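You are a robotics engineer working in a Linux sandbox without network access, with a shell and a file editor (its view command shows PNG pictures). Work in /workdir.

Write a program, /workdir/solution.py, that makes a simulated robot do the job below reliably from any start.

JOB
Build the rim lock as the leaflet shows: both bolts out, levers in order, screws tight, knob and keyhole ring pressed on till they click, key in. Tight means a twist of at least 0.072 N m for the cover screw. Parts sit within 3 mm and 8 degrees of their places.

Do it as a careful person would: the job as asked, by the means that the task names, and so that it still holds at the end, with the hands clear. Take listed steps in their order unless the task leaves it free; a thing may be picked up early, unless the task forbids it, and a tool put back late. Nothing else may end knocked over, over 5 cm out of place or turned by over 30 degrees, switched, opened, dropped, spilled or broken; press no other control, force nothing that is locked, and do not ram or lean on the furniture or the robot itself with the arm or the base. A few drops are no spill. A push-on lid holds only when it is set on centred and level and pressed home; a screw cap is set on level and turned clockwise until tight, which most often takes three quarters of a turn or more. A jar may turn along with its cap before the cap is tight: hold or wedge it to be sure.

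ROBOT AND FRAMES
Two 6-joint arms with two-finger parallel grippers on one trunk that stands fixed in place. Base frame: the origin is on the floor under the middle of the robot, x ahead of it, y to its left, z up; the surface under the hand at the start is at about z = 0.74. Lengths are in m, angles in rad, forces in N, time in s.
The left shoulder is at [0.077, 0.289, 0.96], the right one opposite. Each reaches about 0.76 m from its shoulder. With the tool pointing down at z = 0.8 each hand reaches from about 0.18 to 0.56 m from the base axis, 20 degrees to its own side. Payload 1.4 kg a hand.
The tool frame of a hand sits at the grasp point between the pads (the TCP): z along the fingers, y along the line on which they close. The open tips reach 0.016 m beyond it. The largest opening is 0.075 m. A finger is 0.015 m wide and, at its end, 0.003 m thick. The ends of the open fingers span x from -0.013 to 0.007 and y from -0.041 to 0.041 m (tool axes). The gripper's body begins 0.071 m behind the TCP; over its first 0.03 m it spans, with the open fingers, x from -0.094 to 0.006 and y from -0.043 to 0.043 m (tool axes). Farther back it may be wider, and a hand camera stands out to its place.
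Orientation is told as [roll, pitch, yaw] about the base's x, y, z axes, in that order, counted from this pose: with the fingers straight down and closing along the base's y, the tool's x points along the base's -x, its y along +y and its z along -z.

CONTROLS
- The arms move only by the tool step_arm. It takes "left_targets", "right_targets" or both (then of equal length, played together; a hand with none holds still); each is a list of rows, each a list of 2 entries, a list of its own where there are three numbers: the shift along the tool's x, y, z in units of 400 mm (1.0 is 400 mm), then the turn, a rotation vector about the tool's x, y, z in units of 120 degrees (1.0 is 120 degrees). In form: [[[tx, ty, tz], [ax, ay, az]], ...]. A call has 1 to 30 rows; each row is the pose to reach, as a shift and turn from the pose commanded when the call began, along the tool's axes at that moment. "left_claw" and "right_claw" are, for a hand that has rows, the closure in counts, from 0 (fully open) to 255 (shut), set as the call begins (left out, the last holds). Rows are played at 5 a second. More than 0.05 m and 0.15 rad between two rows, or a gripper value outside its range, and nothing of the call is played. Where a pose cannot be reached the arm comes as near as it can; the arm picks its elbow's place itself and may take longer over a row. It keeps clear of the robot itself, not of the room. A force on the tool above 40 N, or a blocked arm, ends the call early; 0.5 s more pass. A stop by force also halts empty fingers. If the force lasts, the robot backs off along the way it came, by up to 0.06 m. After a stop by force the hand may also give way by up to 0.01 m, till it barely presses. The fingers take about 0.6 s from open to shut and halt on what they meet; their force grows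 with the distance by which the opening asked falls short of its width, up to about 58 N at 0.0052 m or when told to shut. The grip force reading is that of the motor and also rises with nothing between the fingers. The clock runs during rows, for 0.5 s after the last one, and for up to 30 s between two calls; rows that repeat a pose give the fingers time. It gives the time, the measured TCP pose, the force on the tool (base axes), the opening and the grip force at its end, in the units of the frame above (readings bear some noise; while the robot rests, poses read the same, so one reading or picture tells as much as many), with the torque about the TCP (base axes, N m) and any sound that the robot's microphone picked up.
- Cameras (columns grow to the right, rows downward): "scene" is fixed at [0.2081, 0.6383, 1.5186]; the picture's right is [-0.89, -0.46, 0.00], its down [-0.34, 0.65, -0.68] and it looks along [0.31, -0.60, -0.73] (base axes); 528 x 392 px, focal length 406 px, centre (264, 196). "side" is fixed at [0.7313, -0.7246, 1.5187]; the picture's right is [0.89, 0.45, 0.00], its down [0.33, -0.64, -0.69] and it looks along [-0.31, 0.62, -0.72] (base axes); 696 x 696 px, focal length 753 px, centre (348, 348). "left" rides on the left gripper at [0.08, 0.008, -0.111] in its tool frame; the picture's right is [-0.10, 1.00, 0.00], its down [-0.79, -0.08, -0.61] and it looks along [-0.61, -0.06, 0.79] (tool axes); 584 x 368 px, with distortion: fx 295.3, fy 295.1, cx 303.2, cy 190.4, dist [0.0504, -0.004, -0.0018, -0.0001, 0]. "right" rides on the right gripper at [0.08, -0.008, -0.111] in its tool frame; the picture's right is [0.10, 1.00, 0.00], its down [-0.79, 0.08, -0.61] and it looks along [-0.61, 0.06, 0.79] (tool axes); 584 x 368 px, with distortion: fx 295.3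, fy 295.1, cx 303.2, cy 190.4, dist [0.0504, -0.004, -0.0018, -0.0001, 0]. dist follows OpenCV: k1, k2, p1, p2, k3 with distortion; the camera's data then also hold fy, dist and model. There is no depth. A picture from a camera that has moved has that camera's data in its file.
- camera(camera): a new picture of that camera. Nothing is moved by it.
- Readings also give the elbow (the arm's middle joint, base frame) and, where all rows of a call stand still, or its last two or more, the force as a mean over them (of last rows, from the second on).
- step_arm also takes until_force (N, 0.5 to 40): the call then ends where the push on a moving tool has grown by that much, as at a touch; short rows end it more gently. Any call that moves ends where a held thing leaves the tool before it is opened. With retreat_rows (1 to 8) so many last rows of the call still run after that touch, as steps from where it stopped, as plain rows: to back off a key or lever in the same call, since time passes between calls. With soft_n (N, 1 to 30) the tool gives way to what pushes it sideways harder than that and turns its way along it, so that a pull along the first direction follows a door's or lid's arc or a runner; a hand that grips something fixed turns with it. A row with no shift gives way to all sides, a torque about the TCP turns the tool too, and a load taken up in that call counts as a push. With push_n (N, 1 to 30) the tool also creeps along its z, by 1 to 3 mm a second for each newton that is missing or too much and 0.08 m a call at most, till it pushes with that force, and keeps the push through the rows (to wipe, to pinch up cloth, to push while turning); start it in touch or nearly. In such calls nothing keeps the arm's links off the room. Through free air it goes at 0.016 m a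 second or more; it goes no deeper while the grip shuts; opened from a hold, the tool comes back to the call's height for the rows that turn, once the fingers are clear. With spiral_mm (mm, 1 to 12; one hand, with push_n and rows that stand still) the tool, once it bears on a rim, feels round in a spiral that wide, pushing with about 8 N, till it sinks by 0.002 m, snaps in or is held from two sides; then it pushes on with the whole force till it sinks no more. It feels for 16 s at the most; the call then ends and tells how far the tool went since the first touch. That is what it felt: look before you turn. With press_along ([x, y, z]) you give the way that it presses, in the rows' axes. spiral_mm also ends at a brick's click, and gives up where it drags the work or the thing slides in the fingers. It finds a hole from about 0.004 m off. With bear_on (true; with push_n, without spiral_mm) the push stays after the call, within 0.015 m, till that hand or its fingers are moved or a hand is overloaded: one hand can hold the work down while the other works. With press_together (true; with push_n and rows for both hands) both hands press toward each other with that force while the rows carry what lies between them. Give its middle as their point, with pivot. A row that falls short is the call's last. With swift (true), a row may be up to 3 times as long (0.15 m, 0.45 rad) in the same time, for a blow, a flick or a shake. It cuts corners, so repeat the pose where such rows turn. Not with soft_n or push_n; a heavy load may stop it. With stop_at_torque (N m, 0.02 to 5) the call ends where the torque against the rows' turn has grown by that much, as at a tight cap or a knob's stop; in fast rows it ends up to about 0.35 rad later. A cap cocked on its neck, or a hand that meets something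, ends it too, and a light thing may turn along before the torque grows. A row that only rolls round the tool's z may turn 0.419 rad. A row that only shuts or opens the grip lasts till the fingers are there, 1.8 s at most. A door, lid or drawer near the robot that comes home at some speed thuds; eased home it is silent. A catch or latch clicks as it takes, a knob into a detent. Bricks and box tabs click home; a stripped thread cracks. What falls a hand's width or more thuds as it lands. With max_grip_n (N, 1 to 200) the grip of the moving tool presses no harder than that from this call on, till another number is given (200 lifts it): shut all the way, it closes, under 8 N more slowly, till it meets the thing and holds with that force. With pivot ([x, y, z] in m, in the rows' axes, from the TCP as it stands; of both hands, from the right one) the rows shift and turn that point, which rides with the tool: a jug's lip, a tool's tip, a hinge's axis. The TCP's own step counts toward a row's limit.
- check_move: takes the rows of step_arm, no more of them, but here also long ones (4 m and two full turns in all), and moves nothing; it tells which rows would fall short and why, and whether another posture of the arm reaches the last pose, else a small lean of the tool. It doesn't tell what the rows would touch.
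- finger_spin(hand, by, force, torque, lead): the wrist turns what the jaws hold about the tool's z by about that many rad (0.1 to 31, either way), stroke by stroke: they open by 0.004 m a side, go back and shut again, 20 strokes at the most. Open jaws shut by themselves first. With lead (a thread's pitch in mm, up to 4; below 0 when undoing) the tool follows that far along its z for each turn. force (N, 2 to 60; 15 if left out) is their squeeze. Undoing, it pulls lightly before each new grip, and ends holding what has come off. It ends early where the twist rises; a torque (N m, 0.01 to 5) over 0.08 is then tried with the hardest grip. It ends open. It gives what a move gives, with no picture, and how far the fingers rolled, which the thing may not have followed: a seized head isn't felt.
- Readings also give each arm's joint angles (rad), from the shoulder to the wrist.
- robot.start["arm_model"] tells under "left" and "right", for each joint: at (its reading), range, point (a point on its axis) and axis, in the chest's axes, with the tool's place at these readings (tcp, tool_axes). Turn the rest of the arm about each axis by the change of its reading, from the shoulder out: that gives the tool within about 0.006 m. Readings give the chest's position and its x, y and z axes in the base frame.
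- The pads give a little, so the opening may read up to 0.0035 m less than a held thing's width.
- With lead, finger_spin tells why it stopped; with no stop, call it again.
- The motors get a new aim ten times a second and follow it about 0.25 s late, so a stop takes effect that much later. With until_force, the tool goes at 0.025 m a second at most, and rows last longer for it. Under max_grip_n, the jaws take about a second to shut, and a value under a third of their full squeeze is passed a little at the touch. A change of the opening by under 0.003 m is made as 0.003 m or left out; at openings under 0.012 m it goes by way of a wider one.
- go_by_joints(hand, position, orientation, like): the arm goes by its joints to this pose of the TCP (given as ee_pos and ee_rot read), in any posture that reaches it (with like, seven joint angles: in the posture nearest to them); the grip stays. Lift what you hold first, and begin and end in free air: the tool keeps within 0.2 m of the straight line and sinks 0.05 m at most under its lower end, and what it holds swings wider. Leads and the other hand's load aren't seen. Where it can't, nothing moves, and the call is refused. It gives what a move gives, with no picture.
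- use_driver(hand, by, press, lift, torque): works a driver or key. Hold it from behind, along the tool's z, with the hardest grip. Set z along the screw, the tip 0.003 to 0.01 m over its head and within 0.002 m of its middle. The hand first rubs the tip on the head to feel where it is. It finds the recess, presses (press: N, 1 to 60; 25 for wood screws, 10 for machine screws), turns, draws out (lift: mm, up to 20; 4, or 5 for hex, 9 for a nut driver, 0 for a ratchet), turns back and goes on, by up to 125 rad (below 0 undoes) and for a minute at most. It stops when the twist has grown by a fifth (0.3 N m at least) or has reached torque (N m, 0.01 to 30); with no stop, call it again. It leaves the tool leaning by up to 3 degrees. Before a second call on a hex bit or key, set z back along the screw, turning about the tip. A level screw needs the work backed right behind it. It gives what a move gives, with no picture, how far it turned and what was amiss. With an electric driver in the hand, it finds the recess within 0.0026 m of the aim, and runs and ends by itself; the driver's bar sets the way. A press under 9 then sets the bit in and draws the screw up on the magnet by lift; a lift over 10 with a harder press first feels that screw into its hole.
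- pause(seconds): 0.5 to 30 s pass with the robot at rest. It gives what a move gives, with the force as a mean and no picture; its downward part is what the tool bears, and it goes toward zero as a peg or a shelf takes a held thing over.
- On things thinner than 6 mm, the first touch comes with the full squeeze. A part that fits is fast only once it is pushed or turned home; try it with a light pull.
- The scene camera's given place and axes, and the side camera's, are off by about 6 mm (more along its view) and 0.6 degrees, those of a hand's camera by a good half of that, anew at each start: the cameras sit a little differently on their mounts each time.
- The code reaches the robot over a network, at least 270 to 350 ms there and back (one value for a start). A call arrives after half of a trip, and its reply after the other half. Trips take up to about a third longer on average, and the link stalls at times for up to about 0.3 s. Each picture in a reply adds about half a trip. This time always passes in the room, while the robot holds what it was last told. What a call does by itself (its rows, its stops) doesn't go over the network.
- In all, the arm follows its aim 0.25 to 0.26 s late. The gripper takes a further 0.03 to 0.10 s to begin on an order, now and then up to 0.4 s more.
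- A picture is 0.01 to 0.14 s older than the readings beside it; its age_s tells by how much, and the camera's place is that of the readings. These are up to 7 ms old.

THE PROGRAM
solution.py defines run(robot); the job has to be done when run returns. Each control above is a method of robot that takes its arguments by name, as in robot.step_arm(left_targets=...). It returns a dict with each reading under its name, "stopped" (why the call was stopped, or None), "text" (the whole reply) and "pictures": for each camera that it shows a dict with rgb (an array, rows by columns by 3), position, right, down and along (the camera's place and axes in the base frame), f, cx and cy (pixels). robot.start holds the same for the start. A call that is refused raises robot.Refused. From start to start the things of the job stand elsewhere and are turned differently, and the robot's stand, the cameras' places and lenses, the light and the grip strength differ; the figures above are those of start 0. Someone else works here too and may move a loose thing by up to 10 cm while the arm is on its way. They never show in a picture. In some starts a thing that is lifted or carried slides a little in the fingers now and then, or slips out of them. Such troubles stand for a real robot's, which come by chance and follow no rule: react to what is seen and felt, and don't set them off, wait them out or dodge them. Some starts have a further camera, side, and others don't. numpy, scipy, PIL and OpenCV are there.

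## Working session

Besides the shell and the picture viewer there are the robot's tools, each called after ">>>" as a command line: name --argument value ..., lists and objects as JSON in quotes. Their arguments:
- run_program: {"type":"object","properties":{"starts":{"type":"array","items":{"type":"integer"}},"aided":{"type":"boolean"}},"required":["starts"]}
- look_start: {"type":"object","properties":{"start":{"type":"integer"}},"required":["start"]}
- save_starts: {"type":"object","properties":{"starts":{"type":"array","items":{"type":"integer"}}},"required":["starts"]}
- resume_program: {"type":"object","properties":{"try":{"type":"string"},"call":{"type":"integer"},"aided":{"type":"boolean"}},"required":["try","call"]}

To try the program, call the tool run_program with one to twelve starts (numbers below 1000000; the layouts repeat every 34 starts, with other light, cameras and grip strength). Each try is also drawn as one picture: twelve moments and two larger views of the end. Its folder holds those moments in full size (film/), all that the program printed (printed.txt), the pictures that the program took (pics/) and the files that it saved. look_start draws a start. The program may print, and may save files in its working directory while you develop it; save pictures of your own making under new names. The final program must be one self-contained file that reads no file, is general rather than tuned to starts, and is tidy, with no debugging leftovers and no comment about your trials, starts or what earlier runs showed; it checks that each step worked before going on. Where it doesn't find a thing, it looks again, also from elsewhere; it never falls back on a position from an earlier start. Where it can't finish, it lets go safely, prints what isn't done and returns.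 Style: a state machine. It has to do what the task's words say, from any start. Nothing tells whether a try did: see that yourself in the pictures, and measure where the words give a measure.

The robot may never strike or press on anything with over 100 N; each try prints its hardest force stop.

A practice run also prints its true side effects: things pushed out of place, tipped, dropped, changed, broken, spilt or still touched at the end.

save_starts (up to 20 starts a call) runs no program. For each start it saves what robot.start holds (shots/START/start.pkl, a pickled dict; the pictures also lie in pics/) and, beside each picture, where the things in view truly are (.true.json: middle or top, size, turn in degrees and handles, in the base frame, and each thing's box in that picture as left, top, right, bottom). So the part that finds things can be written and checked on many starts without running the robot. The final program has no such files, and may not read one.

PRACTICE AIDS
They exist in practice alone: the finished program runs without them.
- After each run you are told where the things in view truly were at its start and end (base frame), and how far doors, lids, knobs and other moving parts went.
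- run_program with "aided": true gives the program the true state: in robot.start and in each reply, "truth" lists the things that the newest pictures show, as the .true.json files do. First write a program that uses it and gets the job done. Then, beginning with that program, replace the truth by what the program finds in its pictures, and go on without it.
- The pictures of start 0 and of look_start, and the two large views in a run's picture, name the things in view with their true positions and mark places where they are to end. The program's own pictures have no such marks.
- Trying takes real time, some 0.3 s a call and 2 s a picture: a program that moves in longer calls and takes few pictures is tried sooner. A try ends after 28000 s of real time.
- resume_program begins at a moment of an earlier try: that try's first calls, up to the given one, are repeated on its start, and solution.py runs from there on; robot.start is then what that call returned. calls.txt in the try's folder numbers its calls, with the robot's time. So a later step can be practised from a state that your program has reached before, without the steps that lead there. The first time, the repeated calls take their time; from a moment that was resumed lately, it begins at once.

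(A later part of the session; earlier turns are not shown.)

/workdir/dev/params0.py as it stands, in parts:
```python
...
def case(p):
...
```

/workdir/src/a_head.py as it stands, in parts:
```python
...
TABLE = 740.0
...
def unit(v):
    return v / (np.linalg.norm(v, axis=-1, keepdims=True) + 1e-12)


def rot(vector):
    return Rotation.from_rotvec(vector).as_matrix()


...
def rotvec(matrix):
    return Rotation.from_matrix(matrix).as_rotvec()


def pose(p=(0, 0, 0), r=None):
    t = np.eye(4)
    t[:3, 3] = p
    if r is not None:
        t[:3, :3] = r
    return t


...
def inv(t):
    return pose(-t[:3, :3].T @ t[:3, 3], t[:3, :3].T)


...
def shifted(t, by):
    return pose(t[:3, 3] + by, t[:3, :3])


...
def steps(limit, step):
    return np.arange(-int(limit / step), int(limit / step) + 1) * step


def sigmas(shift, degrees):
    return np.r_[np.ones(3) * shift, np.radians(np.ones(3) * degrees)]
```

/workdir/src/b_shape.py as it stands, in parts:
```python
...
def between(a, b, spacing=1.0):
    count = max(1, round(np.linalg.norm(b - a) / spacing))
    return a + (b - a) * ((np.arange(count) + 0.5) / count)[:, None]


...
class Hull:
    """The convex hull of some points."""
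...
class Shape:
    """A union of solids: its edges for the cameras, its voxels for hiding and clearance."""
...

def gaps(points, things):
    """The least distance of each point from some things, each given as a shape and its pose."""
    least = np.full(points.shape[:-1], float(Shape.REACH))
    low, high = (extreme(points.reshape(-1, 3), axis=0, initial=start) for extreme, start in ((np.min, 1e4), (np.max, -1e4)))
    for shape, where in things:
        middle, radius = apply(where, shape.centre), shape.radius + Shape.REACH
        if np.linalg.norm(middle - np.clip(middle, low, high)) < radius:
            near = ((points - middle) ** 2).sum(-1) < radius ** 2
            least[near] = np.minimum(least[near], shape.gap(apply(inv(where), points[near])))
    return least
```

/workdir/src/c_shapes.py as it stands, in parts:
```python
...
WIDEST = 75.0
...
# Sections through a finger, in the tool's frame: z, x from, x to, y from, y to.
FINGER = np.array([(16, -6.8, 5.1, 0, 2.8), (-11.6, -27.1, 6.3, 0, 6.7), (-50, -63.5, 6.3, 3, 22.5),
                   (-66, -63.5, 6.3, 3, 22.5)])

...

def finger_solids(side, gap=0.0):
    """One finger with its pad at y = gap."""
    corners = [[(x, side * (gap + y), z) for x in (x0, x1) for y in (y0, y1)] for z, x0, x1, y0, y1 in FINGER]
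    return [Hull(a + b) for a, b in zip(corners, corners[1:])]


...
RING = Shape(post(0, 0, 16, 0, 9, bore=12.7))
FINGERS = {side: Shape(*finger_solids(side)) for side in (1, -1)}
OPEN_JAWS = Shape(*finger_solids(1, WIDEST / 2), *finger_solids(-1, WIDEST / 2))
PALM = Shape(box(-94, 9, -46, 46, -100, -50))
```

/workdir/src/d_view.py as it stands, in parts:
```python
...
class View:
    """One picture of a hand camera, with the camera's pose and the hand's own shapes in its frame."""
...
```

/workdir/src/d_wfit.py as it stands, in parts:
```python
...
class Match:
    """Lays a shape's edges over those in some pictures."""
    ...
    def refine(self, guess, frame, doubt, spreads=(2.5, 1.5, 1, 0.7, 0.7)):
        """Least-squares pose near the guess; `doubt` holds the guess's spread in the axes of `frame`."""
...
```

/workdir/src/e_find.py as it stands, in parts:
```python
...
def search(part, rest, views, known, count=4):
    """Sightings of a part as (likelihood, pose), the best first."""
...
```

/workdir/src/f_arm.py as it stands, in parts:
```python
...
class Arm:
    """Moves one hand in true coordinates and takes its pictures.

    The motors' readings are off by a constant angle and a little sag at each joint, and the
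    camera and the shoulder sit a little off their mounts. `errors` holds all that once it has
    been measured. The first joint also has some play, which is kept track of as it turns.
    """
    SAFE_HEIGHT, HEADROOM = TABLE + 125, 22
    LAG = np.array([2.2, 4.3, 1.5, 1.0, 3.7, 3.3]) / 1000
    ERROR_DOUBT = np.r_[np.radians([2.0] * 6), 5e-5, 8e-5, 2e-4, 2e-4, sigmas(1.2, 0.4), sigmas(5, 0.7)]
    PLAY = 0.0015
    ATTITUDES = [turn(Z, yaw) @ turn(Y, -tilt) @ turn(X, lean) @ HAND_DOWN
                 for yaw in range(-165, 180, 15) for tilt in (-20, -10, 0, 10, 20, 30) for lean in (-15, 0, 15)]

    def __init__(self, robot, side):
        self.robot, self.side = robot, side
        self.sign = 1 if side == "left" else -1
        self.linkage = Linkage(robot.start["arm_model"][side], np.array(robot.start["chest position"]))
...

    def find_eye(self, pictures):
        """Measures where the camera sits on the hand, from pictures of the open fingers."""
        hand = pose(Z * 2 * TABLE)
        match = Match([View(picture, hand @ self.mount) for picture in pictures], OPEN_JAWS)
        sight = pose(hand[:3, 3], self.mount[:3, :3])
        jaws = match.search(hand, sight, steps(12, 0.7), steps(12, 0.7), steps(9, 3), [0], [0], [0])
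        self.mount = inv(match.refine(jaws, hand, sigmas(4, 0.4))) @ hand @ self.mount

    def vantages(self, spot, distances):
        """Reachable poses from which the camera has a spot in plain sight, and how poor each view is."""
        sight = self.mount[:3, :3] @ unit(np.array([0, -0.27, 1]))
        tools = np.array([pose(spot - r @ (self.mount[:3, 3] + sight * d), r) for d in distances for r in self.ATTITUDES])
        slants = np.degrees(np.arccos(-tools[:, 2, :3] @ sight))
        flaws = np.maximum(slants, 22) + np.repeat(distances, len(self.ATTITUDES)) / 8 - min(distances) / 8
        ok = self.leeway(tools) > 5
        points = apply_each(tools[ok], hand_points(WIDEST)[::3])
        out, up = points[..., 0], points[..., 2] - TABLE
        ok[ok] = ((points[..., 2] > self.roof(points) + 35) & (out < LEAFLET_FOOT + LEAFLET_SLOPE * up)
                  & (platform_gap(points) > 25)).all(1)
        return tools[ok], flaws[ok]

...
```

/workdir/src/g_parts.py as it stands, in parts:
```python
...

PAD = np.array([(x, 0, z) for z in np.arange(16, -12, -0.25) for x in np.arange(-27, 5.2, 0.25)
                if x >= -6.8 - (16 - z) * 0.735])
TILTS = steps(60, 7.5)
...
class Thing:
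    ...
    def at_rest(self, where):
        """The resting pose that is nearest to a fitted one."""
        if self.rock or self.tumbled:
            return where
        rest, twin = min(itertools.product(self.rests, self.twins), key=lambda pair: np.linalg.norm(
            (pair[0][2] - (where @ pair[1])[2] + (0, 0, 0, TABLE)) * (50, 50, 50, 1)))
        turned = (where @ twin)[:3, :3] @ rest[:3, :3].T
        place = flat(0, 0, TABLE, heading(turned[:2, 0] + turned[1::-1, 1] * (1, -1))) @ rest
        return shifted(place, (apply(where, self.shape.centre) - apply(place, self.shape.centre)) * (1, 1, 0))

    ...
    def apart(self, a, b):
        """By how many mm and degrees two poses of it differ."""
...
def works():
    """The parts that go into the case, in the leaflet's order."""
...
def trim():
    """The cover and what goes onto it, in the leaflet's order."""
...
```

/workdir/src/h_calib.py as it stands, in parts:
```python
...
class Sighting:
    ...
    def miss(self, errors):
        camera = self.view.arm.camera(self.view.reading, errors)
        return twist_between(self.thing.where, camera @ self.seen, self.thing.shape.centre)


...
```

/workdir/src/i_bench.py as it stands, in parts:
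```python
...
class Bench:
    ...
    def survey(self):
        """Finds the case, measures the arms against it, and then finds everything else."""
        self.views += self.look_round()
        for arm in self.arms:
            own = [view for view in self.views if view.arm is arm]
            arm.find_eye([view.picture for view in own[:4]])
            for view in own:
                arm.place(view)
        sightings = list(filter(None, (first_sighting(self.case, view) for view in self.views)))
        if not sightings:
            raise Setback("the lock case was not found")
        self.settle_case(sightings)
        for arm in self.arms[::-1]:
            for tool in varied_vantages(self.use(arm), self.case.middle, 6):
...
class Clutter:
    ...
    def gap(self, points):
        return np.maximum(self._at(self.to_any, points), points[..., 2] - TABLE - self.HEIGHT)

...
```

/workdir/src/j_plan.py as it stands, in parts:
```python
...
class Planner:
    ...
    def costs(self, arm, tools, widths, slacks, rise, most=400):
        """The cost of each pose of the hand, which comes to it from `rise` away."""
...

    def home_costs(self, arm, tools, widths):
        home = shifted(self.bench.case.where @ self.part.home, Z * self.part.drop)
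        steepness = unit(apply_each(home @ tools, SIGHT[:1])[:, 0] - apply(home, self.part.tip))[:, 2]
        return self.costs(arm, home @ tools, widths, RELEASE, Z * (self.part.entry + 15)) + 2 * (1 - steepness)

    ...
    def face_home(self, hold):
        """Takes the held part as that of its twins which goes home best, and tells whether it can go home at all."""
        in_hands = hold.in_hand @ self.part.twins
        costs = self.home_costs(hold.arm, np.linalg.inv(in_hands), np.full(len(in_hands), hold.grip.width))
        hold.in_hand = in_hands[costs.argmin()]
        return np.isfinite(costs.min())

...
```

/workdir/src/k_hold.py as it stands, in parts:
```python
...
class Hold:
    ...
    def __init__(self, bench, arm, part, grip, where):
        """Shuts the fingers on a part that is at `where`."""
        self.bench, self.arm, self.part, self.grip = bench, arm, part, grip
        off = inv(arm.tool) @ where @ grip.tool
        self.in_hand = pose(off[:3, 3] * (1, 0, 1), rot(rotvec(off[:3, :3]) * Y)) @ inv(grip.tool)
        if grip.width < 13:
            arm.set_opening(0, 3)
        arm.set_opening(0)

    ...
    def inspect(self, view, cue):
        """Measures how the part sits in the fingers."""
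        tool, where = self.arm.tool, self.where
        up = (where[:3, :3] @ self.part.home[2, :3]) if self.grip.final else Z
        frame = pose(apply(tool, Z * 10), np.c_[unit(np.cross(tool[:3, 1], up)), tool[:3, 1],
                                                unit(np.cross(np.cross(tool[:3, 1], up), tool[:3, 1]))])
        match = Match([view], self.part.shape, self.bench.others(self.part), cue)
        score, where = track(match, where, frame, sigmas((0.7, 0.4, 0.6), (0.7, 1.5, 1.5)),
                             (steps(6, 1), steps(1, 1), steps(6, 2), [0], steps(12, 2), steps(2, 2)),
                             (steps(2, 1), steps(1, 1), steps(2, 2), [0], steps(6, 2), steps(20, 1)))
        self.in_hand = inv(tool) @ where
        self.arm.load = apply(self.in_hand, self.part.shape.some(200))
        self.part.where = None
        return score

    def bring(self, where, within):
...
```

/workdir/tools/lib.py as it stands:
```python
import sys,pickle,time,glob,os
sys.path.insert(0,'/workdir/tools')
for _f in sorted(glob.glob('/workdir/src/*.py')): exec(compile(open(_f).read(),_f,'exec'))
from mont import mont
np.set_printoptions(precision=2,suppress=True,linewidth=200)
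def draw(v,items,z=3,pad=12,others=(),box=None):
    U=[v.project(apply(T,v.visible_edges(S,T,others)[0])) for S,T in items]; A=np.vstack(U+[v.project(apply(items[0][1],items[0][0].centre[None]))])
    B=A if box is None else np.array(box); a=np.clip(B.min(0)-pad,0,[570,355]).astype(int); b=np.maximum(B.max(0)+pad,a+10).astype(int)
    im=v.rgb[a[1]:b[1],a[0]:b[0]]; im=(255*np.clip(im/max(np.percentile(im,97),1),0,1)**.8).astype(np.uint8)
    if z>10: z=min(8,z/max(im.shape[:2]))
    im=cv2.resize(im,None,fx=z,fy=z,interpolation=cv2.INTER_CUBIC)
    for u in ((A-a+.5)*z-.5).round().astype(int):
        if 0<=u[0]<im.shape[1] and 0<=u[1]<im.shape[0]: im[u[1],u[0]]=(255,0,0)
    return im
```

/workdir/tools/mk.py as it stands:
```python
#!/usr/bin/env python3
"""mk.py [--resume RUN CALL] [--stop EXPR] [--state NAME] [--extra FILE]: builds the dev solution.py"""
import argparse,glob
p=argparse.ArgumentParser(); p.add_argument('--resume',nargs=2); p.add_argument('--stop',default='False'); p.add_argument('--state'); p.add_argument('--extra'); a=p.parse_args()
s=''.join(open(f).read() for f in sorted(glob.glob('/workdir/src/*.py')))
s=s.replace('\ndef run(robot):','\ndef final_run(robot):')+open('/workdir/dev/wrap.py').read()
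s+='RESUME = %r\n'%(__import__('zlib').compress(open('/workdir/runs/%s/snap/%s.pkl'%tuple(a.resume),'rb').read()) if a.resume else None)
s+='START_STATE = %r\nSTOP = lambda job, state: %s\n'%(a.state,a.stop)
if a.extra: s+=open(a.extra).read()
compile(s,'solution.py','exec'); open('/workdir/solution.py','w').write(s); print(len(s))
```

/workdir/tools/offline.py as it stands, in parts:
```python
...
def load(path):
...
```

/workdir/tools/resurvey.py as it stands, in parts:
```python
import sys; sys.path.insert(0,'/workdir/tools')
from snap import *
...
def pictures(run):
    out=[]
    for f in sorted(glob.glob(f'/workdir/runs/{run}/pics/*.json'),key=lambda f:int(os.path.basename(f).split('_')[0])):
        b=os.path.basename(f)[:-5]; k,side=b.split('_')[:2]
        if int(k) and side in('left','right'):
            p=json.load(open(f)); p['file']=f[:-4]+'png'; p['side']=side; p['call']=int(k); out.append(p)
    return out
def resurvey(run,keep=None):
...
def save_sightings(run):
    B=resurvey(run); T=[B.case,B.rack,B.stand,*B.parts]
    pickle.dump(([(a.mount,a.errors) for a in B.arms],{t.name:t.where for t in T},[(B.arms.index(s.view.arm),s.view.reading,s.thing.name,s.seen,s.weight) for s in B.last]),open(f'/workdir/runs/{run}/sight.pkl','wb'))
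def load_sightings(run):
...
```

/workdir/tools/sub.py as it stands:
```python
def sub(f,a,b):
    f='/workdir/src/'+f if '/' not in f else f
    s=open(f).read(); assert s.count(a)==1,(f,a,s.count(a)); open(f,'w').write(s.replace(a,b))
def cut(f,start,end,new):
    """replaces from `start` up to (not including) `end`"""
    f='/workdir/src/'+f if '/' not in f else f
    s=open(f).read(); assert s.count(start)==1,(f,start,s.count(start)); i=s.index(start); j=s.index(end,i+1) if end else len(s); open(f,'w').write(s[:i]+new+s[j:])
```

```bash
cd /workdir && cp -r src bak/src_1100 && export OMP_NUM_THREADS=1 && cat > /tmp/e.py <<'E'
import sys; sys.path.insert(0,'/workdir/tools')
from sub import *
sub('b_shape.py','''def gaps(points, things):''','''class Sketch:
    """Lines that are always in plain sight."""

    def __init__(self, *lines):
        self.rows = np.array([np.r_[p, unit(b - a), 0, 0, 0] for line in map(np.array, lines)
                              for a, b in zip(line, line[1:]) for p in between(a, b, 0.7)])

    def edges(self, eye):
        return self.rows

    def hides(self, points, eye):
        return np.zeros(len(points), bool)


def gaps(points, things):''')
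sub('c_shapes.py','''FINGER = np.array([(16, -6.8, 5.1, 0, 2.8), (-11.6, -27.1, 6.3, 0, 6.7), (-50, -63.5, 6.3, 3, 22.5),
                   (-66, -63.5, 6.3, 3, 22.5)])''','''FINGER = np.array([(16, -5.2, 5.7, 0, 2.7), (-11.4, -29.6, 6.1, 0, 7.3), (-50, -63.5, 6.8, 3, 22.8),
                   (-65, -63.5, 8, 3, 24)])''')
sub('c_shapes.py','''def finger_solids(side, gap=0.0):
    """One finger with its pad at y = gap."""
    corners = [[(x, side * (gap + y), z) for x in (x0, x1) for y in (y0, y1)] for z, x0, x1, y0, y1 in FINGER]
    return [Hull(a + b) for a, b in zip(corners, corners[1:])]
''','''def finger_shape(side):
    """One finger with its pad at y = 0."""
    corners = [[(x, side * y, z) for x in (x0, x1) for y in (y0, y1)] for z, x0, x1, y0, y1 in FINGER]
    return Shape(*[Hull(a + b) for a, b in zip(corners, corners[1:])])


def open_jaws(sign):
    """The outline of the open fingers and of the rails behind them, as the hand's own camera sees it."""
    finger = np.array([(-52.82, 39.7, -38), (-17.71, 37.5, 2.04), (-5.02, 37.5, 16.05), (5.71, 37.5, 16.05),
                       (5.71, 40.17, 16.05), (6.08, 44.77, -11.34), (6.56, 55.82, -39)])
    return Sketch(finger, finger * (1, -1, 1), [(8.21, sign * y, -64.24) for y in (4, 28)],
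                  [(0.86, sign * y, -70.49) for y in (-6, -20)])
''')
sub('c_shapes.py','''FINGERS = {side: Shape(*finger_solids(side)) for side in (1, -1)}
OPEN_JAWS = Shape(*finger_solids(1, WIDEST / 2), *finger_solids(-1, WIDEST / 2))
''','''FINGERS = {side: finger_shape(side) for side in (1, -1)}
''')
cut('f_arm.py','    def find_eye','    def vantages','''    def find_eye(self, pictures):
        """Measures where the camera sits on the hand, from the mean of some pictures of the open fingers."""
        hand = pose(Z * 2 * TABLE)
        view = View(dict(pictures[0], rgb=np.mean([picture["rgb"] for picture in pictures], axis=0)), hand @ self.mount)
        match = Match([view], open_jaws(self.sign))
        jaws = match.search(hand, view.camera, steps(9, 0.6), steps(9, 0.6), steps(15, 1.5), [0], [0], [0])
        jaws = match.refine(jaws, view.camera, sigmas(4, 0.2), (2.5, 2, 1.5, 1, 0.7, 0.7, 0.7))
        self.mount = inv(jaws) @ view.camera

''')
sub('f_arm.py','sigmas(1.2, 0.4), sigmas(5, 0.7)]','sigmas(0.8, 0.3), sigmas(5, 0.7)]')
sub('i_bench.py','for view in own[:4]])','for view in own])')
sub('g_parts.py','''np.arange(-27, 5.2, 0.25)
                if x >= -6.8 - (16 - z) * 0.735])''','''np.arange(-27, 5.6, 0.25)
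                if x >= -5.2 - (16 - z) * 0.8])''')
E
python3 /tmp/e.py && cat > /tmp/t.py <<'E'
import sys; sys.path.insert(0,'/workdir/tools')
from resurvey import *
for run in sys.argv[1:]:
    t=time.time(); B=resurvey(run); n=int(run.split('start')[1])
    print(run,time.time()-t,[ (a.mount[:3,3],a.errors[10:13],np.degrees(a.errors[13:16])) for a in B.arms])
    M=np.array([s.miss(s.view.arm.errors) for s in B.last]); print(len(M),'rms',np.sqrt((M[:,:3]**2).mean(0)),np.degrees(np.sqrt((M[:,3:]**2).mean(0))),'missing',[p.name for p in B.parts if p.where is None])
    T=[B.case,B.rack,B.stand,*B.parts]
    pickle.dump(([(a.mount,a.errors) for a in B.arms],{t.name:t.where for t in T},[(B.arms.index(s.view.arm),s.view.reading,s.thing.name,s.seen,s.weight) for s in B.last]),open(f'/workdir/runs/{run}/sight.pkl','wb'))
E
timeout 570 python3 /tmp/t.py 016_start19 016_start7
```

```text
016_start19 81.30593872070312 [(array([  80.1 ,   -9.92, -110.87]), array([-0.35,  0.49, -0.04]), array([0.1 , 0.08, 0.19])), (array([  81.57,    5.85, -111.47]), array([0.15, 0.3 , 0.24]), array([-0.03,  0.03, -0.06]))]
130 rms [2.26 2.4  2.82] [0.59 0.69 0.57] missing []
016_start7 82.02069878578186 [(array([  75.3 ,   -9.32, -107.62]), array([ 0.36,  0.05, -0.65]), array([ 0.1 , -0.1 , -0.28])), (array([  83.91,   11.28, -116.93]), array([ 0.13, -0.99, -0.07]), array([-0.09,  0.04, -0.07]))]
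116 rms [1.58 2.14 2.49] [0.69 0.66 0.52] missing []
```

```bash
cd /workdir && export OMP_NUM_THREADS=1 && cat > /tmp/e.py <<'E'
import sys; sys.path.insert(0,'/workdir/tools')
from sub import *
sub('j_plan.py','''    def home_costs(self, arm, tools, widths):
        home = shifted(self.bench.case.where @ self.part.home, Z * self.part.drop)
''','''    def home_costs(self, arm, tools, widths, lift=0.0):
        home = shifted(self.bench.case.where @ self.part.home, Z * (self.part.drop + lift))
''')
sub('j_plan.py','''        costs = self.home_costs(hold.arm, np.linalg.inv(in_hands), np.full(len(in_hands), hold.grip.width))
''','''        costs = self.home_costs(hold.arm, np.linalg.inv(in_hands), np.full(len(in_hands), hold.grip.width), 2.0)
''')
sub('k_hold.py','''        self.in_hand = pose(off[:3, 3] * (1, 0, 1), rot(rotvec(off[:3, :3]) * Y)) @ inv(grip.tool)
''','''        self.in_hand = self.seat = pose(off[:3, 3] * (1, 0, 1), rot(rotvec(off[:3, :3]) * Y)) @ inv(grip.tool)
''')
sub('k_hold.py','''        """Measures how the part sits in the fingers."""
        tool, where = self.arm.tool, self.where
''','''        """Measures how the part sits in the fingers, starting from where it was last seen to come to rest."""
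        tool, where = self.arm.tool, self.arm.tool @ self.seat
''')
sub('k_hold.py','''        self.in_hand = inv(tool) @ where
''','''        self.in_hand = inv(tool) @ where
        shift, angle = self.part.apart(self.seat, self.in_hand)
        if shift > 1.5 or angle > 2.5:
            self.seat = self.in_hand
''')
sub('j_plan.py','''        hold.in_hand = in_hands[costs.argmin()]
''','''        hold.in_hand, hold.seat = in_hands[costs.argmin()], hold.seat @ self.part.twins[costs.argmin()]
''')
E
python3 /tmp/e.py && cat > tools/resnap.py <<'E'
import sys; sys.path.insert(0,'/workdir/tools')
from lib import *
run,call,base=sys.argv[1:4]
d=pickle.load(open(f'/workdir/runs/{run}/snap/{call}.pkl','rb')); A,W,_=pickle.load(open(f'/workdir/runs/{base}/sight.pkl','rb')); P={p.name:p for p in [*works(),*trim()]}
for a,(m,e) in zip(d['arms'],A): a['mount'],a['errors']=m,e
for k,t in d['things'].items():
    new=W['case']@P[k].home if t.get('fitted') else W[k]; print(k,(new-t['where'])[:3,3] if t['where'] is not None else None); t['where']=new
pickle.dump(d,open(f'/workdir/runs/{run}/snap/{call}n.pkl','wb')); print(d['state'],d['part'])
E
python3 tools/resnap.py 028_start19 887 016_start19 && python3 tools/mk.py --resume 028_start19 887n; tail -3 runs/028_start19/calls.txt; head -3 runs/028_start19/calls.txt
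```

```text
case [-0.15 -0.03 -0.03]
lever rack [ 0.11  0.03 -0.08]
spindle stand [-0.06 -0.54  0.09]
deadbolt [-0.16 -0.03 -0.03]
red lever [-0.15 -0.03 -0.03]
yellow lever [-0.15 -0.03 -0.03]
green lever [-0.15 -0.03 -0.03]
blue lever [-0.15 -0.03 -0.03]
white lever [-0.15 -0.03 -0.03]
latch [-0.17 -0.05 -0.06]
follower [-0.17 -0.04 -0.05]
spring [-0.12 -0.05 -0.05]
cover [-0.14 -0.04 -0.03]
first screw [-0.17 -0.02 -0.02]
second screw [-0.12 -0.02  0.  ]
spindle [-0.17 -0.04 -0.05]
rose [-0.05 -0.1  -0.05]
keyhole ring [-0.19  0.4   0.01]
knob [-0.05 -0.59  0.02]
key [ 0.37 -0.59  0.49]
pick rose
205344
903 1853.7 s step_arm
904 1855.0 s pause
905 1855.3 s camera
1 1.4 s step_arm
2 2.4 s go_by_joints
3 6.2 s step_arm
```

```bash
cd /workdir && python3 tools/mk.py --resume 028_start19 887n --state choose
```

```text
205348
```

>>> resume_program --try "028_start19" --call 887

```text
start 19: the program ran to its end; ended at 1843 s after 9 calls; force stops 0; side effects: none; picture: runs/031_start19/film.png
truly, at the start (base frame, m): brass deadbolt middle [0.256, -0.072, 0.749], turned -103.0 degrees; red lock lever middle [0.503, -0.01, 0.755], turned -90.0 degrees; yellow lock lever middle [0.329, -0.01, 0.755], turned -90.0 degrees; green lock lever middle [0.561, -0.01, 0.755], turned -90.0 degrees; blue lock lever middle [0.445, -0.01, 0.755], turned -90.0 degrees; white lock lever middle [0.387, -0.01, 0.755], turned -90.0 degrees; bevelled brass bolt middle [0.282, -0.308, 0.748], turned 62.0 degrees; latch spring middle [0.506, -0.315, 0.746], turned -176.0 degrees; brass follower middle [0.418, -0.314, 0.75], turned -8.0 degrees; black lock cover middle [0.531, -0.458, 0.761], turned -100.0 degrees; square spindle middle [0.519, 0.116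, 0.771], turned -110.0 degrees; brass knob rose middle [0.537, -0.197, 0.744], turned -6.0 degrees; long bit key middle [0.413, 0.337, 0.743], turned -133.0 degrees; cover screw middle [0.586, -0.117, 0.744], turned 99.0 degrees; cover screw middle [0.45, 0.132, 0.744], turned -146.0 degrees; white china knob middle [0.637, 0.118, 0.764], turned 24.0 degrees
truly, at the end (base frame, m): black lock cover middle [0.415, -0.2, 0.778], turned -90.0 degrees; square spindle middle [0.434, -0.243, 0.779], turned -87.0 degrees; brass knob rose middle [0.537, -0.197, 0.744], turned -6.0 degrees; long bit key middle [0.413, 0.337, 0.743], turned -133.0 degrees; cover screw middle [0.385, -0.26, 0.769], turned -139.0 degrees; cover screw middle [0.372, -0.142, 0.769], turned 138.0 degrees; white china knob middle [0.637, 0.118, 0.764], turned 24.0 degrees; brass keyhole ring middle [0.384, -0.448, 0.744], turned -79.0 degrees; rim lock body middle [0.415, -0.2, 0.762], turned -90.0 degrees; ribbed rest middle [0.445, -0.01, 0.747], turned -90.0 degrees; leaflet middle [0.764, -0.207, 0.873], turned -94.0 degrees; cover rest middle [0.483, -0.457, 0.747], turned -105.0 degrees; screw holder middle [0.523, 0.132, 0.749], turned -110.0 degrees; cross screwdriver middle [0.511, -0.588, 0.755], turned -7.0 degrees
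EXC pick rose Setback("a pose is out of the right arm's reach")
calls 896 sim 1842 real 20 fitted 13
```

```bash
cd /workdir; cut -c1-220 runs/031_start19/log.txt | grep -v "lower\|      hop" | head -150
```

```text
 887    0.0 == choose rose (real 1 s, cpu 2 s)
 887    0.0    plan right cost 2.2 width 46 at [541.9 -197.6 743.9] tilt 8° direct
 887    0.0 == pick rose (real 1 s, cpu 3 s)
 888 1825.9     opening right 60.0 -> 59.9 tool went [0.6 0.1 1.3]
 890 1835.0     travel right 9.1 s [0.4 -0.6 3.2][0.1 -0.3 -0.1] droop 
 892 1836.3    track v[0] ROSE score 0.69 moved [1.7 -0.4 -0.2][0.1 -0.1 -0.0]
 893 1838.5     opening right 54.0 -> 54.0 tool went [-0.8 0.1 -2.4]
 894 1840.7     settled in 1 [0.2 -1.1 1.8][-0.0 -0.5 -0.2]
 896 1842.0    track v[1] ROSE score 0.72 moved [0.2 -1.0 -0.1][0.1 -0.1 0.0]
 896 1842.0 Traceback (most recent call last):
  File "solution.py", line 2197, in run
    state = job.step(state) if hasattr(job, 'step') else state()
                                                         ~~~~~^^
  File "solution.py", line 1981, in pick
    arm.land(part.where @ grip.tool, way, 12, hand_at(part.where @ grip.tool, grip.width)[:, 2].min() < TABLE + 1)
    ~~~~~~~~^^^^^^^^^^^^^^^^^^^^^^^^^^^^^^^^^^^^^^^^^^^^^^^^^^^^^^^^^^^^^^^^^^^^^^^^^^^^^^^^^^^^^^^^^^^^^^^^^^^^^^
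  File "solution.py", line 2139, in land
    c = _TAP[0].calls; _land(self, target, *a); say('    landed in', _TAP[0].calls - c, tw(twist_between(target, self.tool, 16 * Z)))
                       ~~~~~^^^^^^^^^^^^^^^^^^
  File "solution.py", line 1010, in land
    self.settle(shifted(target, height * way), 0.7, tips, way)
    ~~~~~~~~~~~^^^^^^^^^^^^^^^^^^^^^^^^^^^^^^^^^^^^^^^^^^^^^^^
  File "solution.py", line 2149, in settle
    c = _TAP[0].calls; _settle(self, target, within, point, *a); say('    settled in', _TAP[0].calls - c, tw(twist_between(target, self.tool, point)))
                       ~~~~~~~^^^^^^^^^^^^^^^^^^^^^^^^^^^^^^^^^
  File "solution.py", line 995, in settle
    landing = self.aim_for(target, shifted(self.reading_for(target), 6 * way + self.aside()))
                                           ~~~~~~~~~~~~~~~~^^^^^^^^
  File "solution.py", line 942, in reading_for
    raise Setback(f"a pose is out of the {self.side} arm's reach")
<run_path>.Setback: a pose is out of the right arm's reach
```

```bash
cd /workdir && python3 - <<'E'
import sys; sys.path.insert(0,'/workdir/tools')
from sub import *
sub('g_parts.py','''turned[1::-1, 1] * (1, -1))) @ rest
''','''turned[1::-1, 1] * (1, -1))) @ rest @ inv(twin)
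''')
E
python3 tools/mk.py --resume 028_start19 887n --state choose
```

```text
205360
```

>>> resume_program --try "028_start19" --call 887

```text
start 19: the program ran to its end; ended at 2307 s after 262 calls; force stops 1, the hardest at 40 N; side effects: none; picture: runs/032_start19/film.png
truly, at the start (base frame, m): brass deadbolt middle [0.256, -0.072, 0.749], turned -103.0 degrees; red lock lever middle [0.503, -0.01, 0.755], turned -90.0 degrees; yellow lock lever middle [0.329, -0.01, 0.755], turned -90.0 degrees; green lock lever middle [0.561, -0.01, 0.755], turned -90.0 degrees; blue lock lever middle [0.445, -0.01, 0.755], turned -90.0 degrees; white lock lever middle [0.387, -0.01, 0.755], turned -90.0 degrees; bevelled brass bolt middle [0.282, -0.308, 0.748], turned 62.0 degrees; latch spring middle [0.506, -0.315, 0.746], turned -176.0 degrees; brass follower middle [0.418, -0.314, 0.75], turned -8.0 degrees; black lock cover middle [0.531, -0.458, 0.761], turned -100.0 degrees; square spindle middle [0.519, 0.116, 0.771], turned -110.0 degrees; brass knob rose middle [0.537, -0.197, 0.744], turned -6.0 degrees; long bit key middle [0.413, 0.337, 0.743], turned -133.0 degrees; cover screw middle [0.586, -0.117, 0.744], turned 99.0 degrees; cover screw middle [0.45, 0.132, 0.744], turned -146.0 degrees; white china knob middle [0.637, 0.118, 0.764], turned 24.0 degrees
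truly, at the end (base frame, m): brass deadbolt middle [0.404, -0.17, 0.761], turned -90.0 degrees; bevelled brass bolt middle [0.453, -0.184, 0.76], turned -90.0 degrees; black lock cover middle [0.416, -0.2, 0.778], turned -90.0 degrees; square spindle middle [0.434, -0.244, 0.779], turned -87.0 degrees; brass knob rose middle [0.433, -0.245, 0.778], turned 9.0 degrees; long bit key middle [0.377, -0.192, 0.795], turned -89.0 degrees; cover screw middle [0.386, -0.261, 0.769], turned -139.0 degrees; cover screw middle [0.373, -0.143, 0.769], turned 138.0 degrees; white china knob middle [0.434, -0.244, 0.811], turned -20.0 degrees; brass keyhole ring middle [0.379, -0.193, 0.779], turned -29.0 degrees; cover rest middle [0.483, -0.457, 0.747], turned -105.0 degrees; rim lock body middle [0.416, -0.201, 0.762], turned -90.0 degrees; cross screwdriver middle [0.511, -0.588, 0.755], turned -7.0 degrees
calls 1149 sim 2307 real 1190 fitted 17
```

```bash
cd /workdir; cut -c1-200 runs/032_start19/log.txt | grep -v "lower\|  travel\|settled" | head -150
```

```text
 887    0.0 == choose rose (real 0 s, cpu 2 s)
 887    0.0    plan right cost 2.2 width 46 at [541.9 -197.6 743.9] tilt 8° direct
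 887    0.0 == pick rose (real 1 s, cpu 3 s)
 888 1825.7     opening right 60.0 -> 59.9 tool went [0.6 0.1 1.2]
 892 1836.0    track v[0] ROSE score 0.68 moved [1.4 -0.2 -0.2][0.1 -0.1 -0.0]
 893 1838.5     opening right 54.0 -> 54.0 tool went [-1.1 0.1 -1.9]
 894 1840.8       hop [0.8 1.1 -28.2] went [1.9 2.1 -27.2] 
 896 1842.1    track v[1] ROSE score 0.70 moved [0.4 -1.0 -0.1][0.2 -0.1 0.0]
 897 1844.7       hop [0.2 -0.5 -6.1] went [-0.3 0.2 -6.2] 
 898 1846.7       hop [0.3 -0.2 -1.6] went [0.7 0.3 -1.6] 
 900 1849.6     landed in 4 [0.7 -0.6 2.0][0.1 -0.2 0.1]
 901 1851.4     opening right 0.0 -> 44.5 tool went [0.6 0.6 -0.1]
 903 1852.7    track v[2] ROSE score 0.65 moved [-0.0 0.2 0.1][0.2 -0.2 0.0]
 906 1856.9    track v[3] ROSE score 0.70 moved [0.1 0.3 0.1][-0.1 -0.2 -0.0]
 906 1856.9 == fit rose (real 31 s, cpu 4 s)
 909 1862.9    track v[4] ROSE score 0.62 moved [-0.0 0.3 0.2][0.2 -0.4 -0.0]
 909 1862.9    track v[4] COVER score 0.59 moved [2.0 -0.3 0.2][0.3 -0.3 0.2]
 910 1865.9       hop [-2.0 -0.7 -17.8] went [-2.2 -0.1 -17.8] 
 912 1867.2    track v[5] ROSE score 0.59 moved [0.0 0.3 0.4][-0.1 -0.5 -0.0]
 912 1867.2    track v[5] COVER score 0.58 moved [2.0 -0.2 0.1][0.3 -0.4 0.2]
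 913 1870.0       hop [1.1 -0.4 -1.4] went [1.1 -0.4 -1.4] 
 915 1872.4      sink from [0.0 -0.0 14.5] to [0.7 -0.1 11.2] in 2 False
 916 1874.6       hop [-1.2 0.1 0.0] went [-1.8 0.9 0.5] at [-1.2 0.9 11.7]
 917 1876.9       hop [0.9 -1.2 0.0] went [2.1 -1.0 0.1] at [1.1 -0.1 11.9]
 918 1879.1       hop [-1.6 -0.1 0.0] went [-2.4 0.5 -0.1] at [-1.4 0.5 11.7]
 919 1881.3       hop [1.1 -0.7 0.0] went [1.3 -0.8 0.0] at [-0.0 -0.4 11.7]
 920 1883.5       hop [0.0 1.2 0.0] went [0.3 0.1 -0.2] at [0.3 -0.4 11.6]
 921 1885.8       hop [-0.3 1.4 0.0] went [-0.8 1.0 0.2] at [-0.5 0.6 11.7]
 922 1888.0       hop [1.0 0.7 0.0] went [0.6 0.6 -0.0] at [0.1 1.2 11.7]
 923 1890.2       hop [-0.8 -2.2 0.0] went [-1.4 0.1 0.2] at [-1.5 1.4 11.9]
 924 1892.5       hop [0.7 -2.4 0.0] went [0.8 -2.6 -0.1] at [-0.6 -1.3 11.8]
 925 1894.8       hop [1.6 1.9 0.0] went [2.1 -0.0 -0.3] at [1.6 -1.3 11.5]
 926 1897.0       hop [-0.3 2.3 0.0] went [-0.4 2.4 -0.1] at [1.2 1.1 11.4]
 927 1899.2       hop [-2.1 -1.4 0.0] went [-1.9 0.5 0.2] at [-0.7 1.7 11.6]
 928 1901.4       hop [-0.5 -2.2 0.0] went [-1.7 -1.8 0.4] at [-2.4 -0.2 12.0]
 929 1903.7       hop [1.4 -0.3 0.0] went [2.7 -1.3 -0.2] at [0.4 -1.5 11.8]
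 930 1905.9       hop [-1.4 1.0 0.0] went [-1.8 0.1 -0.0] at [-1.5 -1.4 11.8]
 931 1908.1       hop [0.5 0.9 0.0] went [0.0 0.1 0.0] at [-1.5 -1.4 11.8]
 931 1908.1     FEEL rose False calls 18 [-1.5 -1.4 11.8][0.0 0.3 0.0]
 934 1910.8    track v[6] ROSE score 0.62 moved [-0.0 0.3 0.3][-0.4 -0.3 -0.0]
 934 1910.8    track v[6] COVER score 0.59 moved [2.0 0.3 0.3][0.3 -0.5 0.3]
 935 1913.6       hop [-1.9 -1.0 -10.2] went [0.9 0.1 -4.7] 
 937 1915.0    track v[7] ROSE score 0.60 moved [0.0 0.3 0.5][-0.7 -0.6 -0.0]
 937 1915.0    track v[7] COVER score 0.56 moved [2.2 -0.6 0.3][0.3 -0.8 0.2]
 938 1917.8       hop [1.2 -0.7 -1.2] went [1.4 -0.4 -1.6] 
 940 1920.1      sink from [0.2 0.3 14.1] to [-0.2 0.4 11.8] in 2 False
 941 1922.4       hop [0.4 -0.9 0.0] went [0.9 -1.3 -4.9] at [0.6 -0.9 6.9]
 943 1924.9      sink from [0.6 -0.9 6.9] to [0.3 -1.0 0.0] in 2 True
 943 1924.9     FEEL rose True calls 5 [0.3 -1.0 0.0][-0.3 0.0 0.2]
 944 1926.5     opening right 49.5 -> 49.6 tool went [0.1 0.3 -0.1]
 945 1928.3 == check rose (real 269 s, cpu 6 s)
 947 1929.6    track v[8] COVER score 0.59 moved [1.8 -0.4 0.4][0.2 -0.5 0.3]
 947 1929.6    track v[8] ROSE score 0.64 moved [-0.1 -0.8 -0.1][0.7 0.4 0.0]
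 947 1929.6 == next_part rose (real 271 s, cpu 6 s)
 947 1929.6 == examine keyhole ring (real 271 s, cpu 6 s)
 947 1929.6 == choose keyhole ring (real 271 s, cpu 6 s)
 947 1929.6    plan right cost 0.5 width 32 at [388.3 -448.3 744.5] tilt 7° direct
 947 1929.6 == pick keyhole ring (real 271 s, cpu 7 s)
 948 1932.6     opening right 46.0 -> 45.4 tool went [0.2 -0.1 1.1]
 952 1942.7    track v[9] RING score 0.61 moved [2.4 -1.2 -1.1][0.4 0.1 1.4]
 953 1944.9     opening right 40.0 -> 40.3 tool went [-1.0 0.3 -0.8]
 954 1947.1       hop [-0.6 -3.8 -29.8] went [2.1 -3.7 -28.0] 
 956 1948.4    track v[10] RING score 0.61 moved [0.4 -0.4 -0.0][0.1 0.0 0.0]
 957 1951.0       hop [0.0 -0.7 -5.0] went [-0.9 -1.3 -4.7] 
 958 1953.0       hop [0.5 -0.3 -0.8] went [0.5 -0.4 -0.5] 
 959 1954.8     landed in 3 [0.3 0.6 -0.1][0.0 0.0 0.2]
 960 1956.7     opening right 0.0 -> 31.4 tool went [0.9 -0.9 0.0]
 962 1958.0    track v[11] RING score 0.51 moved [0.4 0.9 -0.5][1.3 -0.4 0.0]
 965 1962.3    track v[12] RING score 0.61 moved [0.4 1.0 -0.7][1.0 -0.1 0.0]
 965 1962.3 == fit keyhole ring (real 305 s, cpu 8 s)
 968 1969.0    track v[13] RING score 0.49 moved [-1.5 4.1 -4.3][17.4 4.3 -2.4]
 968 1969.0    track v[13] COVER score 0.55 moved [2.6 0.8 -0.2][-0.3 -0.5 0.2]
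 969 1972.4       hop [1.8 0.2 -10.7] went [1.8 -1.4 -12.0] 
 971 1973.7    track v[14] RING score 0.45 moved [-0.3 -0.2 0.4][0.3 0.3 0.1]
 971 1973.7    track v[14] COVER score 0.45 moved [1.8 -0.3 -0.4][-0.3 -0.7 0.2]
 972 1976.5       hop [-0.1 1.0 -1.7] went [0.3 1.0 -1.1] 
 974 1978.9      sink from [0.5 0.1 7.8] to [1.0 0.7 4.0] in 2 False
 975 1981.1       hop [-1.3 -0.7 0.0] went [-1.7 -1.3 -0.0] at [-0.7 -0.6 4.0]
 976 1983.4       hop [0.7 0.8 0.0] went [0.8 1.7 -0.3] at [0.1 1.1 3.7]
 977 1985.6       hop [0.1 -1.4 0.0] went [0.1 -0.6 0.2] at [0.2 0.4 3.9]
 978 1987.8       hop [0.3 -1.2 0.0] went [0.6 -1.0 0.2] at [0.8 -0.6 4.2]
 979 1990.0       hop [-1.8 1.1 0.0] went [-1.2 -0.6 -0.0] at [-0.4 -1.1 4.2]
 980 1992.4       hop [-0.6 1.6 0.0] went [-0.8 1.3 -0.3] at [-1.3 0.1 3.8]
 981 1994.6       hop [0.3 0.9 0.0] went [0.4 2.3 -0.6] at [-0.9 2.4 3.2]
 982 1996.8       hop [0.1 -1.7 0.0] went [-0.4 -0.9 0.3] at [-1.3 1.5 3.5]
 983 1999.0       hop [1.3 -1.7 0.0] went [1.1 -1.5 0.4] at [-0.2 -0.0 3.9]
 984 2001.3       hop [1.7 -0.2 0.0] went [1.7 0.5 -0.1] at [1.5 0.4 3.9]
 985 2003.5       hop [-0.7 -1.9 0.0] went [-0.6 -2.7 0.1] at [0.9 -2.3 4.0]
 986 2005.7       hop [0.6 1.3 0.0] went [0.7 0.6 -0.2] at [1.6 -1.6 3.8]
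 987 2007.9       hop [-1.4 0.4 0.0] went [-0.7 -0.2 0.1] at [0.9 -1.8 3.9]
 988 2010.2       hop [-2.4 0.7 0.0] went [-1.8 0.5 -0.3] at [-0.9 -1.3 3.5]
 989 2012.4       hop [0.1 2.1 0.0] went [-0.9 2.2 -0.0] at [-1.8 1.0 3.5]
 990 2014.6       hop [2.4 0.7 0.0] went [2.5 1.6 -0.4] at [0.8 2.5 3.1]
 990 2014.6     FEEL keyhole ring False calls 18 [0.8 2.5 3.1][0.5 0.5 0.0]
 993 2017.3    track v[15] RING score 0.45 moved [-0.0 -0.3 1.0][0.8 0.4 0.1]
 993 2017.3    track v[15] COVER score 0.57 moved [2.3 0.5 0.1][-0.2 -0.3 0.2]
 994 2020.1       hop [-0.3 -0.2 -9.8] went [1.0 0.7 -5.5] 
 996 2021.4    track v[16] RING score 0.47 moved [-0.2 -0.3 0.8][0.6 0.5 0.1]
 996 2021.4    track v[16] COVER score 0.55 moved [2.5 0.6 0.2][-0.4 -0.3 0.2]
 997 2024.1       hop [0.7 0.4 -2.0] went [0.2 0.2 -1.9] 
 999 2026.5      sink from [-0.6 -0.2 7.3] to [-0.1 -0.4 3.3] in 2 False
1000 2028.8       hop [0.1 0.9 0.0] went [0.7 0.8 -0.1] at [0.7 0.5 3.2]
1001 2031.0       hop [-1.2 0.0 0.0] went [-0.5 -0.2 -0.3] at [0.2 0.2 2.9]
1002 2033.2       hop [-1.2 0.0 0.0] went [-2.2 -0.8 -0.0] at [-2.1 -0.6 2.9]
1003 2035.4       hop [1.4 1.1 0.0] went [2.1 1.5 0.0] at [0.0 1.0 2.9]
1004 2037.6       hop [-1.0 -0.8 0.0] went [-1.8 -1.0 -0.1] at [-1.8 -0.1 2.8]
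1005 2039.9       hop [2.4 -0.8 0.0] went [2.6 1.0 0.4] at [1.0 1.0 3.2]
1006 2042.1       hop [-0.2 -2.0 0.0] went [-0.5 -2.4 0.1] at [0.4 -1.4 3.3]
1007 2044.3       hop [-1.4 1.9 0.0] went [-1.2 0.6 -0.3] at [-0.7 -0.9 3.0]
1008 2046.5       hop [-0.3 1.6 0.0] went [0.3 2.0 -0.5] at [-0.4 1.1 2.5]
1009 2047.8      sink from [-0.4 1.1 2.5] to [-0.5 1.1 2.7] in 1 False
1010 2050.0       hop [1.8 -1.6 0.0] went [0.9 -0.1 0.3] at [0.4 0.9 3.0]
1011 2052.2       hop [0.9 -1.4 0.0] went [0.1 -2.2 0.2] at [0.4 -1.3 3.2]
1012 2054.4       hop [1.1 0.8 0.0] went [2.5 1.3 0.0] at [3.0 0.1 3.2]
1013 2056.7       hop [-1.5 -0.6 0.0] went [-1.4 -0.8 -0.1] at [1.6 -0.7 3.1]
1014 2058.9       hop [-2.3 0.9 0.0] went [-2.6 -0.3 -0.0] at [-1.1 -1.1 3.1]
1015 2061.1       hop [0.1 1.6 0.0] went [0.6 1.0 -0.3] at [-0.4 -0.1 2.8]
1016 2063.3       hop [-1.1 1.1 0.0] went [-1.1 1.9 -0.5] at [-1.5 1.9 2.3]
1017 2064.3      sink from [-1.5 1.9 2.3] to [-1.6 2.0 2.4] in 1 True
1017 2064.3     FEEL keyhole ring True calls 20 [-1.6 2.0 2.4][0.2 -0.0 0.1]
1017 2064.3 == press_home keyhole ring (real 650 s, cpu 10 s)
1018 2067.2 press 8 [2.0 2.1 1.4][-1.0 -0.8 0.7] [-3.1, 0.6, 7.2] 31.099999999999998 None
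1019 2070.0 press 16 [2.9 0.5 -2.4][-3.6 -1.6 1.5] [-4.6, 1.8, 14.7] 31.099999999999998 None
1020 2072.8 press 24 [7.1 -4.0 -5.7][-7.4 -3.2 2.7] [-6.6, 4.1, 23.5] 31.099999999999998 None
1021 2075.6 press 30 [8.2 -5.8 -6.8][-10.7 -4.1 3.4] [-9.4, 7.0, 28.9] 31.099999999999998 None
1023 2078.7     opening right 35.5 -> 36.7 tool went [0.5 -0.2 -0.4]
1024 2080.3 == check keyhole ring (real 775 s, cpu 10 s)
1026 2081.6    track v[17] COVER score 0.46 moved [3.2 0.1 -0.8][-0.8 -4.3 -1.2]
1026 2081.6    track v[17] RING score 0.69 moved [5.9 -5.3 1.7][-0.9 0.0 -0.4]
1026 2081.6 == next_part keyhole ring (real 791 s, cpu 10 s)
1026 2081.6 == examine knob (real 791 s, cpu 10 s)
1026 2081.6 == choose knob (real 791 s, cpu 10 s)
1026 2081.6    plan left cost 3.9 width 48.8 at [643.8 116.9 764.2] tilt 52° direct
1026 2081.6 == pick knob (real 792 s, cpu 10 s)
1031 2095.0     opening left 62.8 -> 63.3 tool went [-1.3 -0.8 0.7]
1034 2101.2    track v[18] KNOB score 0.48 moved [-1.3 -0.0 1.3][0.1 0.0 -0.0]
1035 2103.4     opening left 56.8 -> 57.1 tool went [0.3 -0.2 -0.1]
1036 2105.4       hop [13.6 -5.0 -22.2] went [11.9 -5.0 -25.0] 
1037 2107.2       hop [2.3 0.6 0.4] went [3.7 -1.8 2.0] 
1038 2109.0       hop [-1.0 2.2 -1.4] went [-1.3 3.0 -1.4] 
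1040 2110.3    track v[19] KNOB score 0.46 moved [0.5 -0.8 0.4][-0.1 0.0 -0.0]
1041 2112.7       hop [2.5 -4.5 -4.7] went [3.3 -2.6 -4.9] 
1042 2114.5     landed in 2 [0.5 -1.0 0.3][0.1 -0.1 0.2]
1043 2116.3     opening left 0.0 -> 47.6 tool went [-0.1 -0.1 0.4]
1045 2117.6    track v[20] KNOB score 0.47 moved [-0.5 0.2 -0.2][0.1 0.0 -0.1]
1048 2121.7    track v[21] KNOB score 0.55 moved [-0.7 0.4 -0.2][-0.2 0.6 -0.2]
1048 2121.7 == fit knob (real 853 s, cpu 11 s)
1051 2128.7    track v[22] KNOB score 0.50 moved [-0.0 0.8 -0.3][-0.1 0.6 -0.3]
1051 2128.7    track v[22] COVER score 0.58 moved [1.4 -0.8 0.1][0.2 0.2 0.1]
1052 2131.2       hop [0.7 -1.7 -14.1] went [1.1 -2.4 -13.2] 
```

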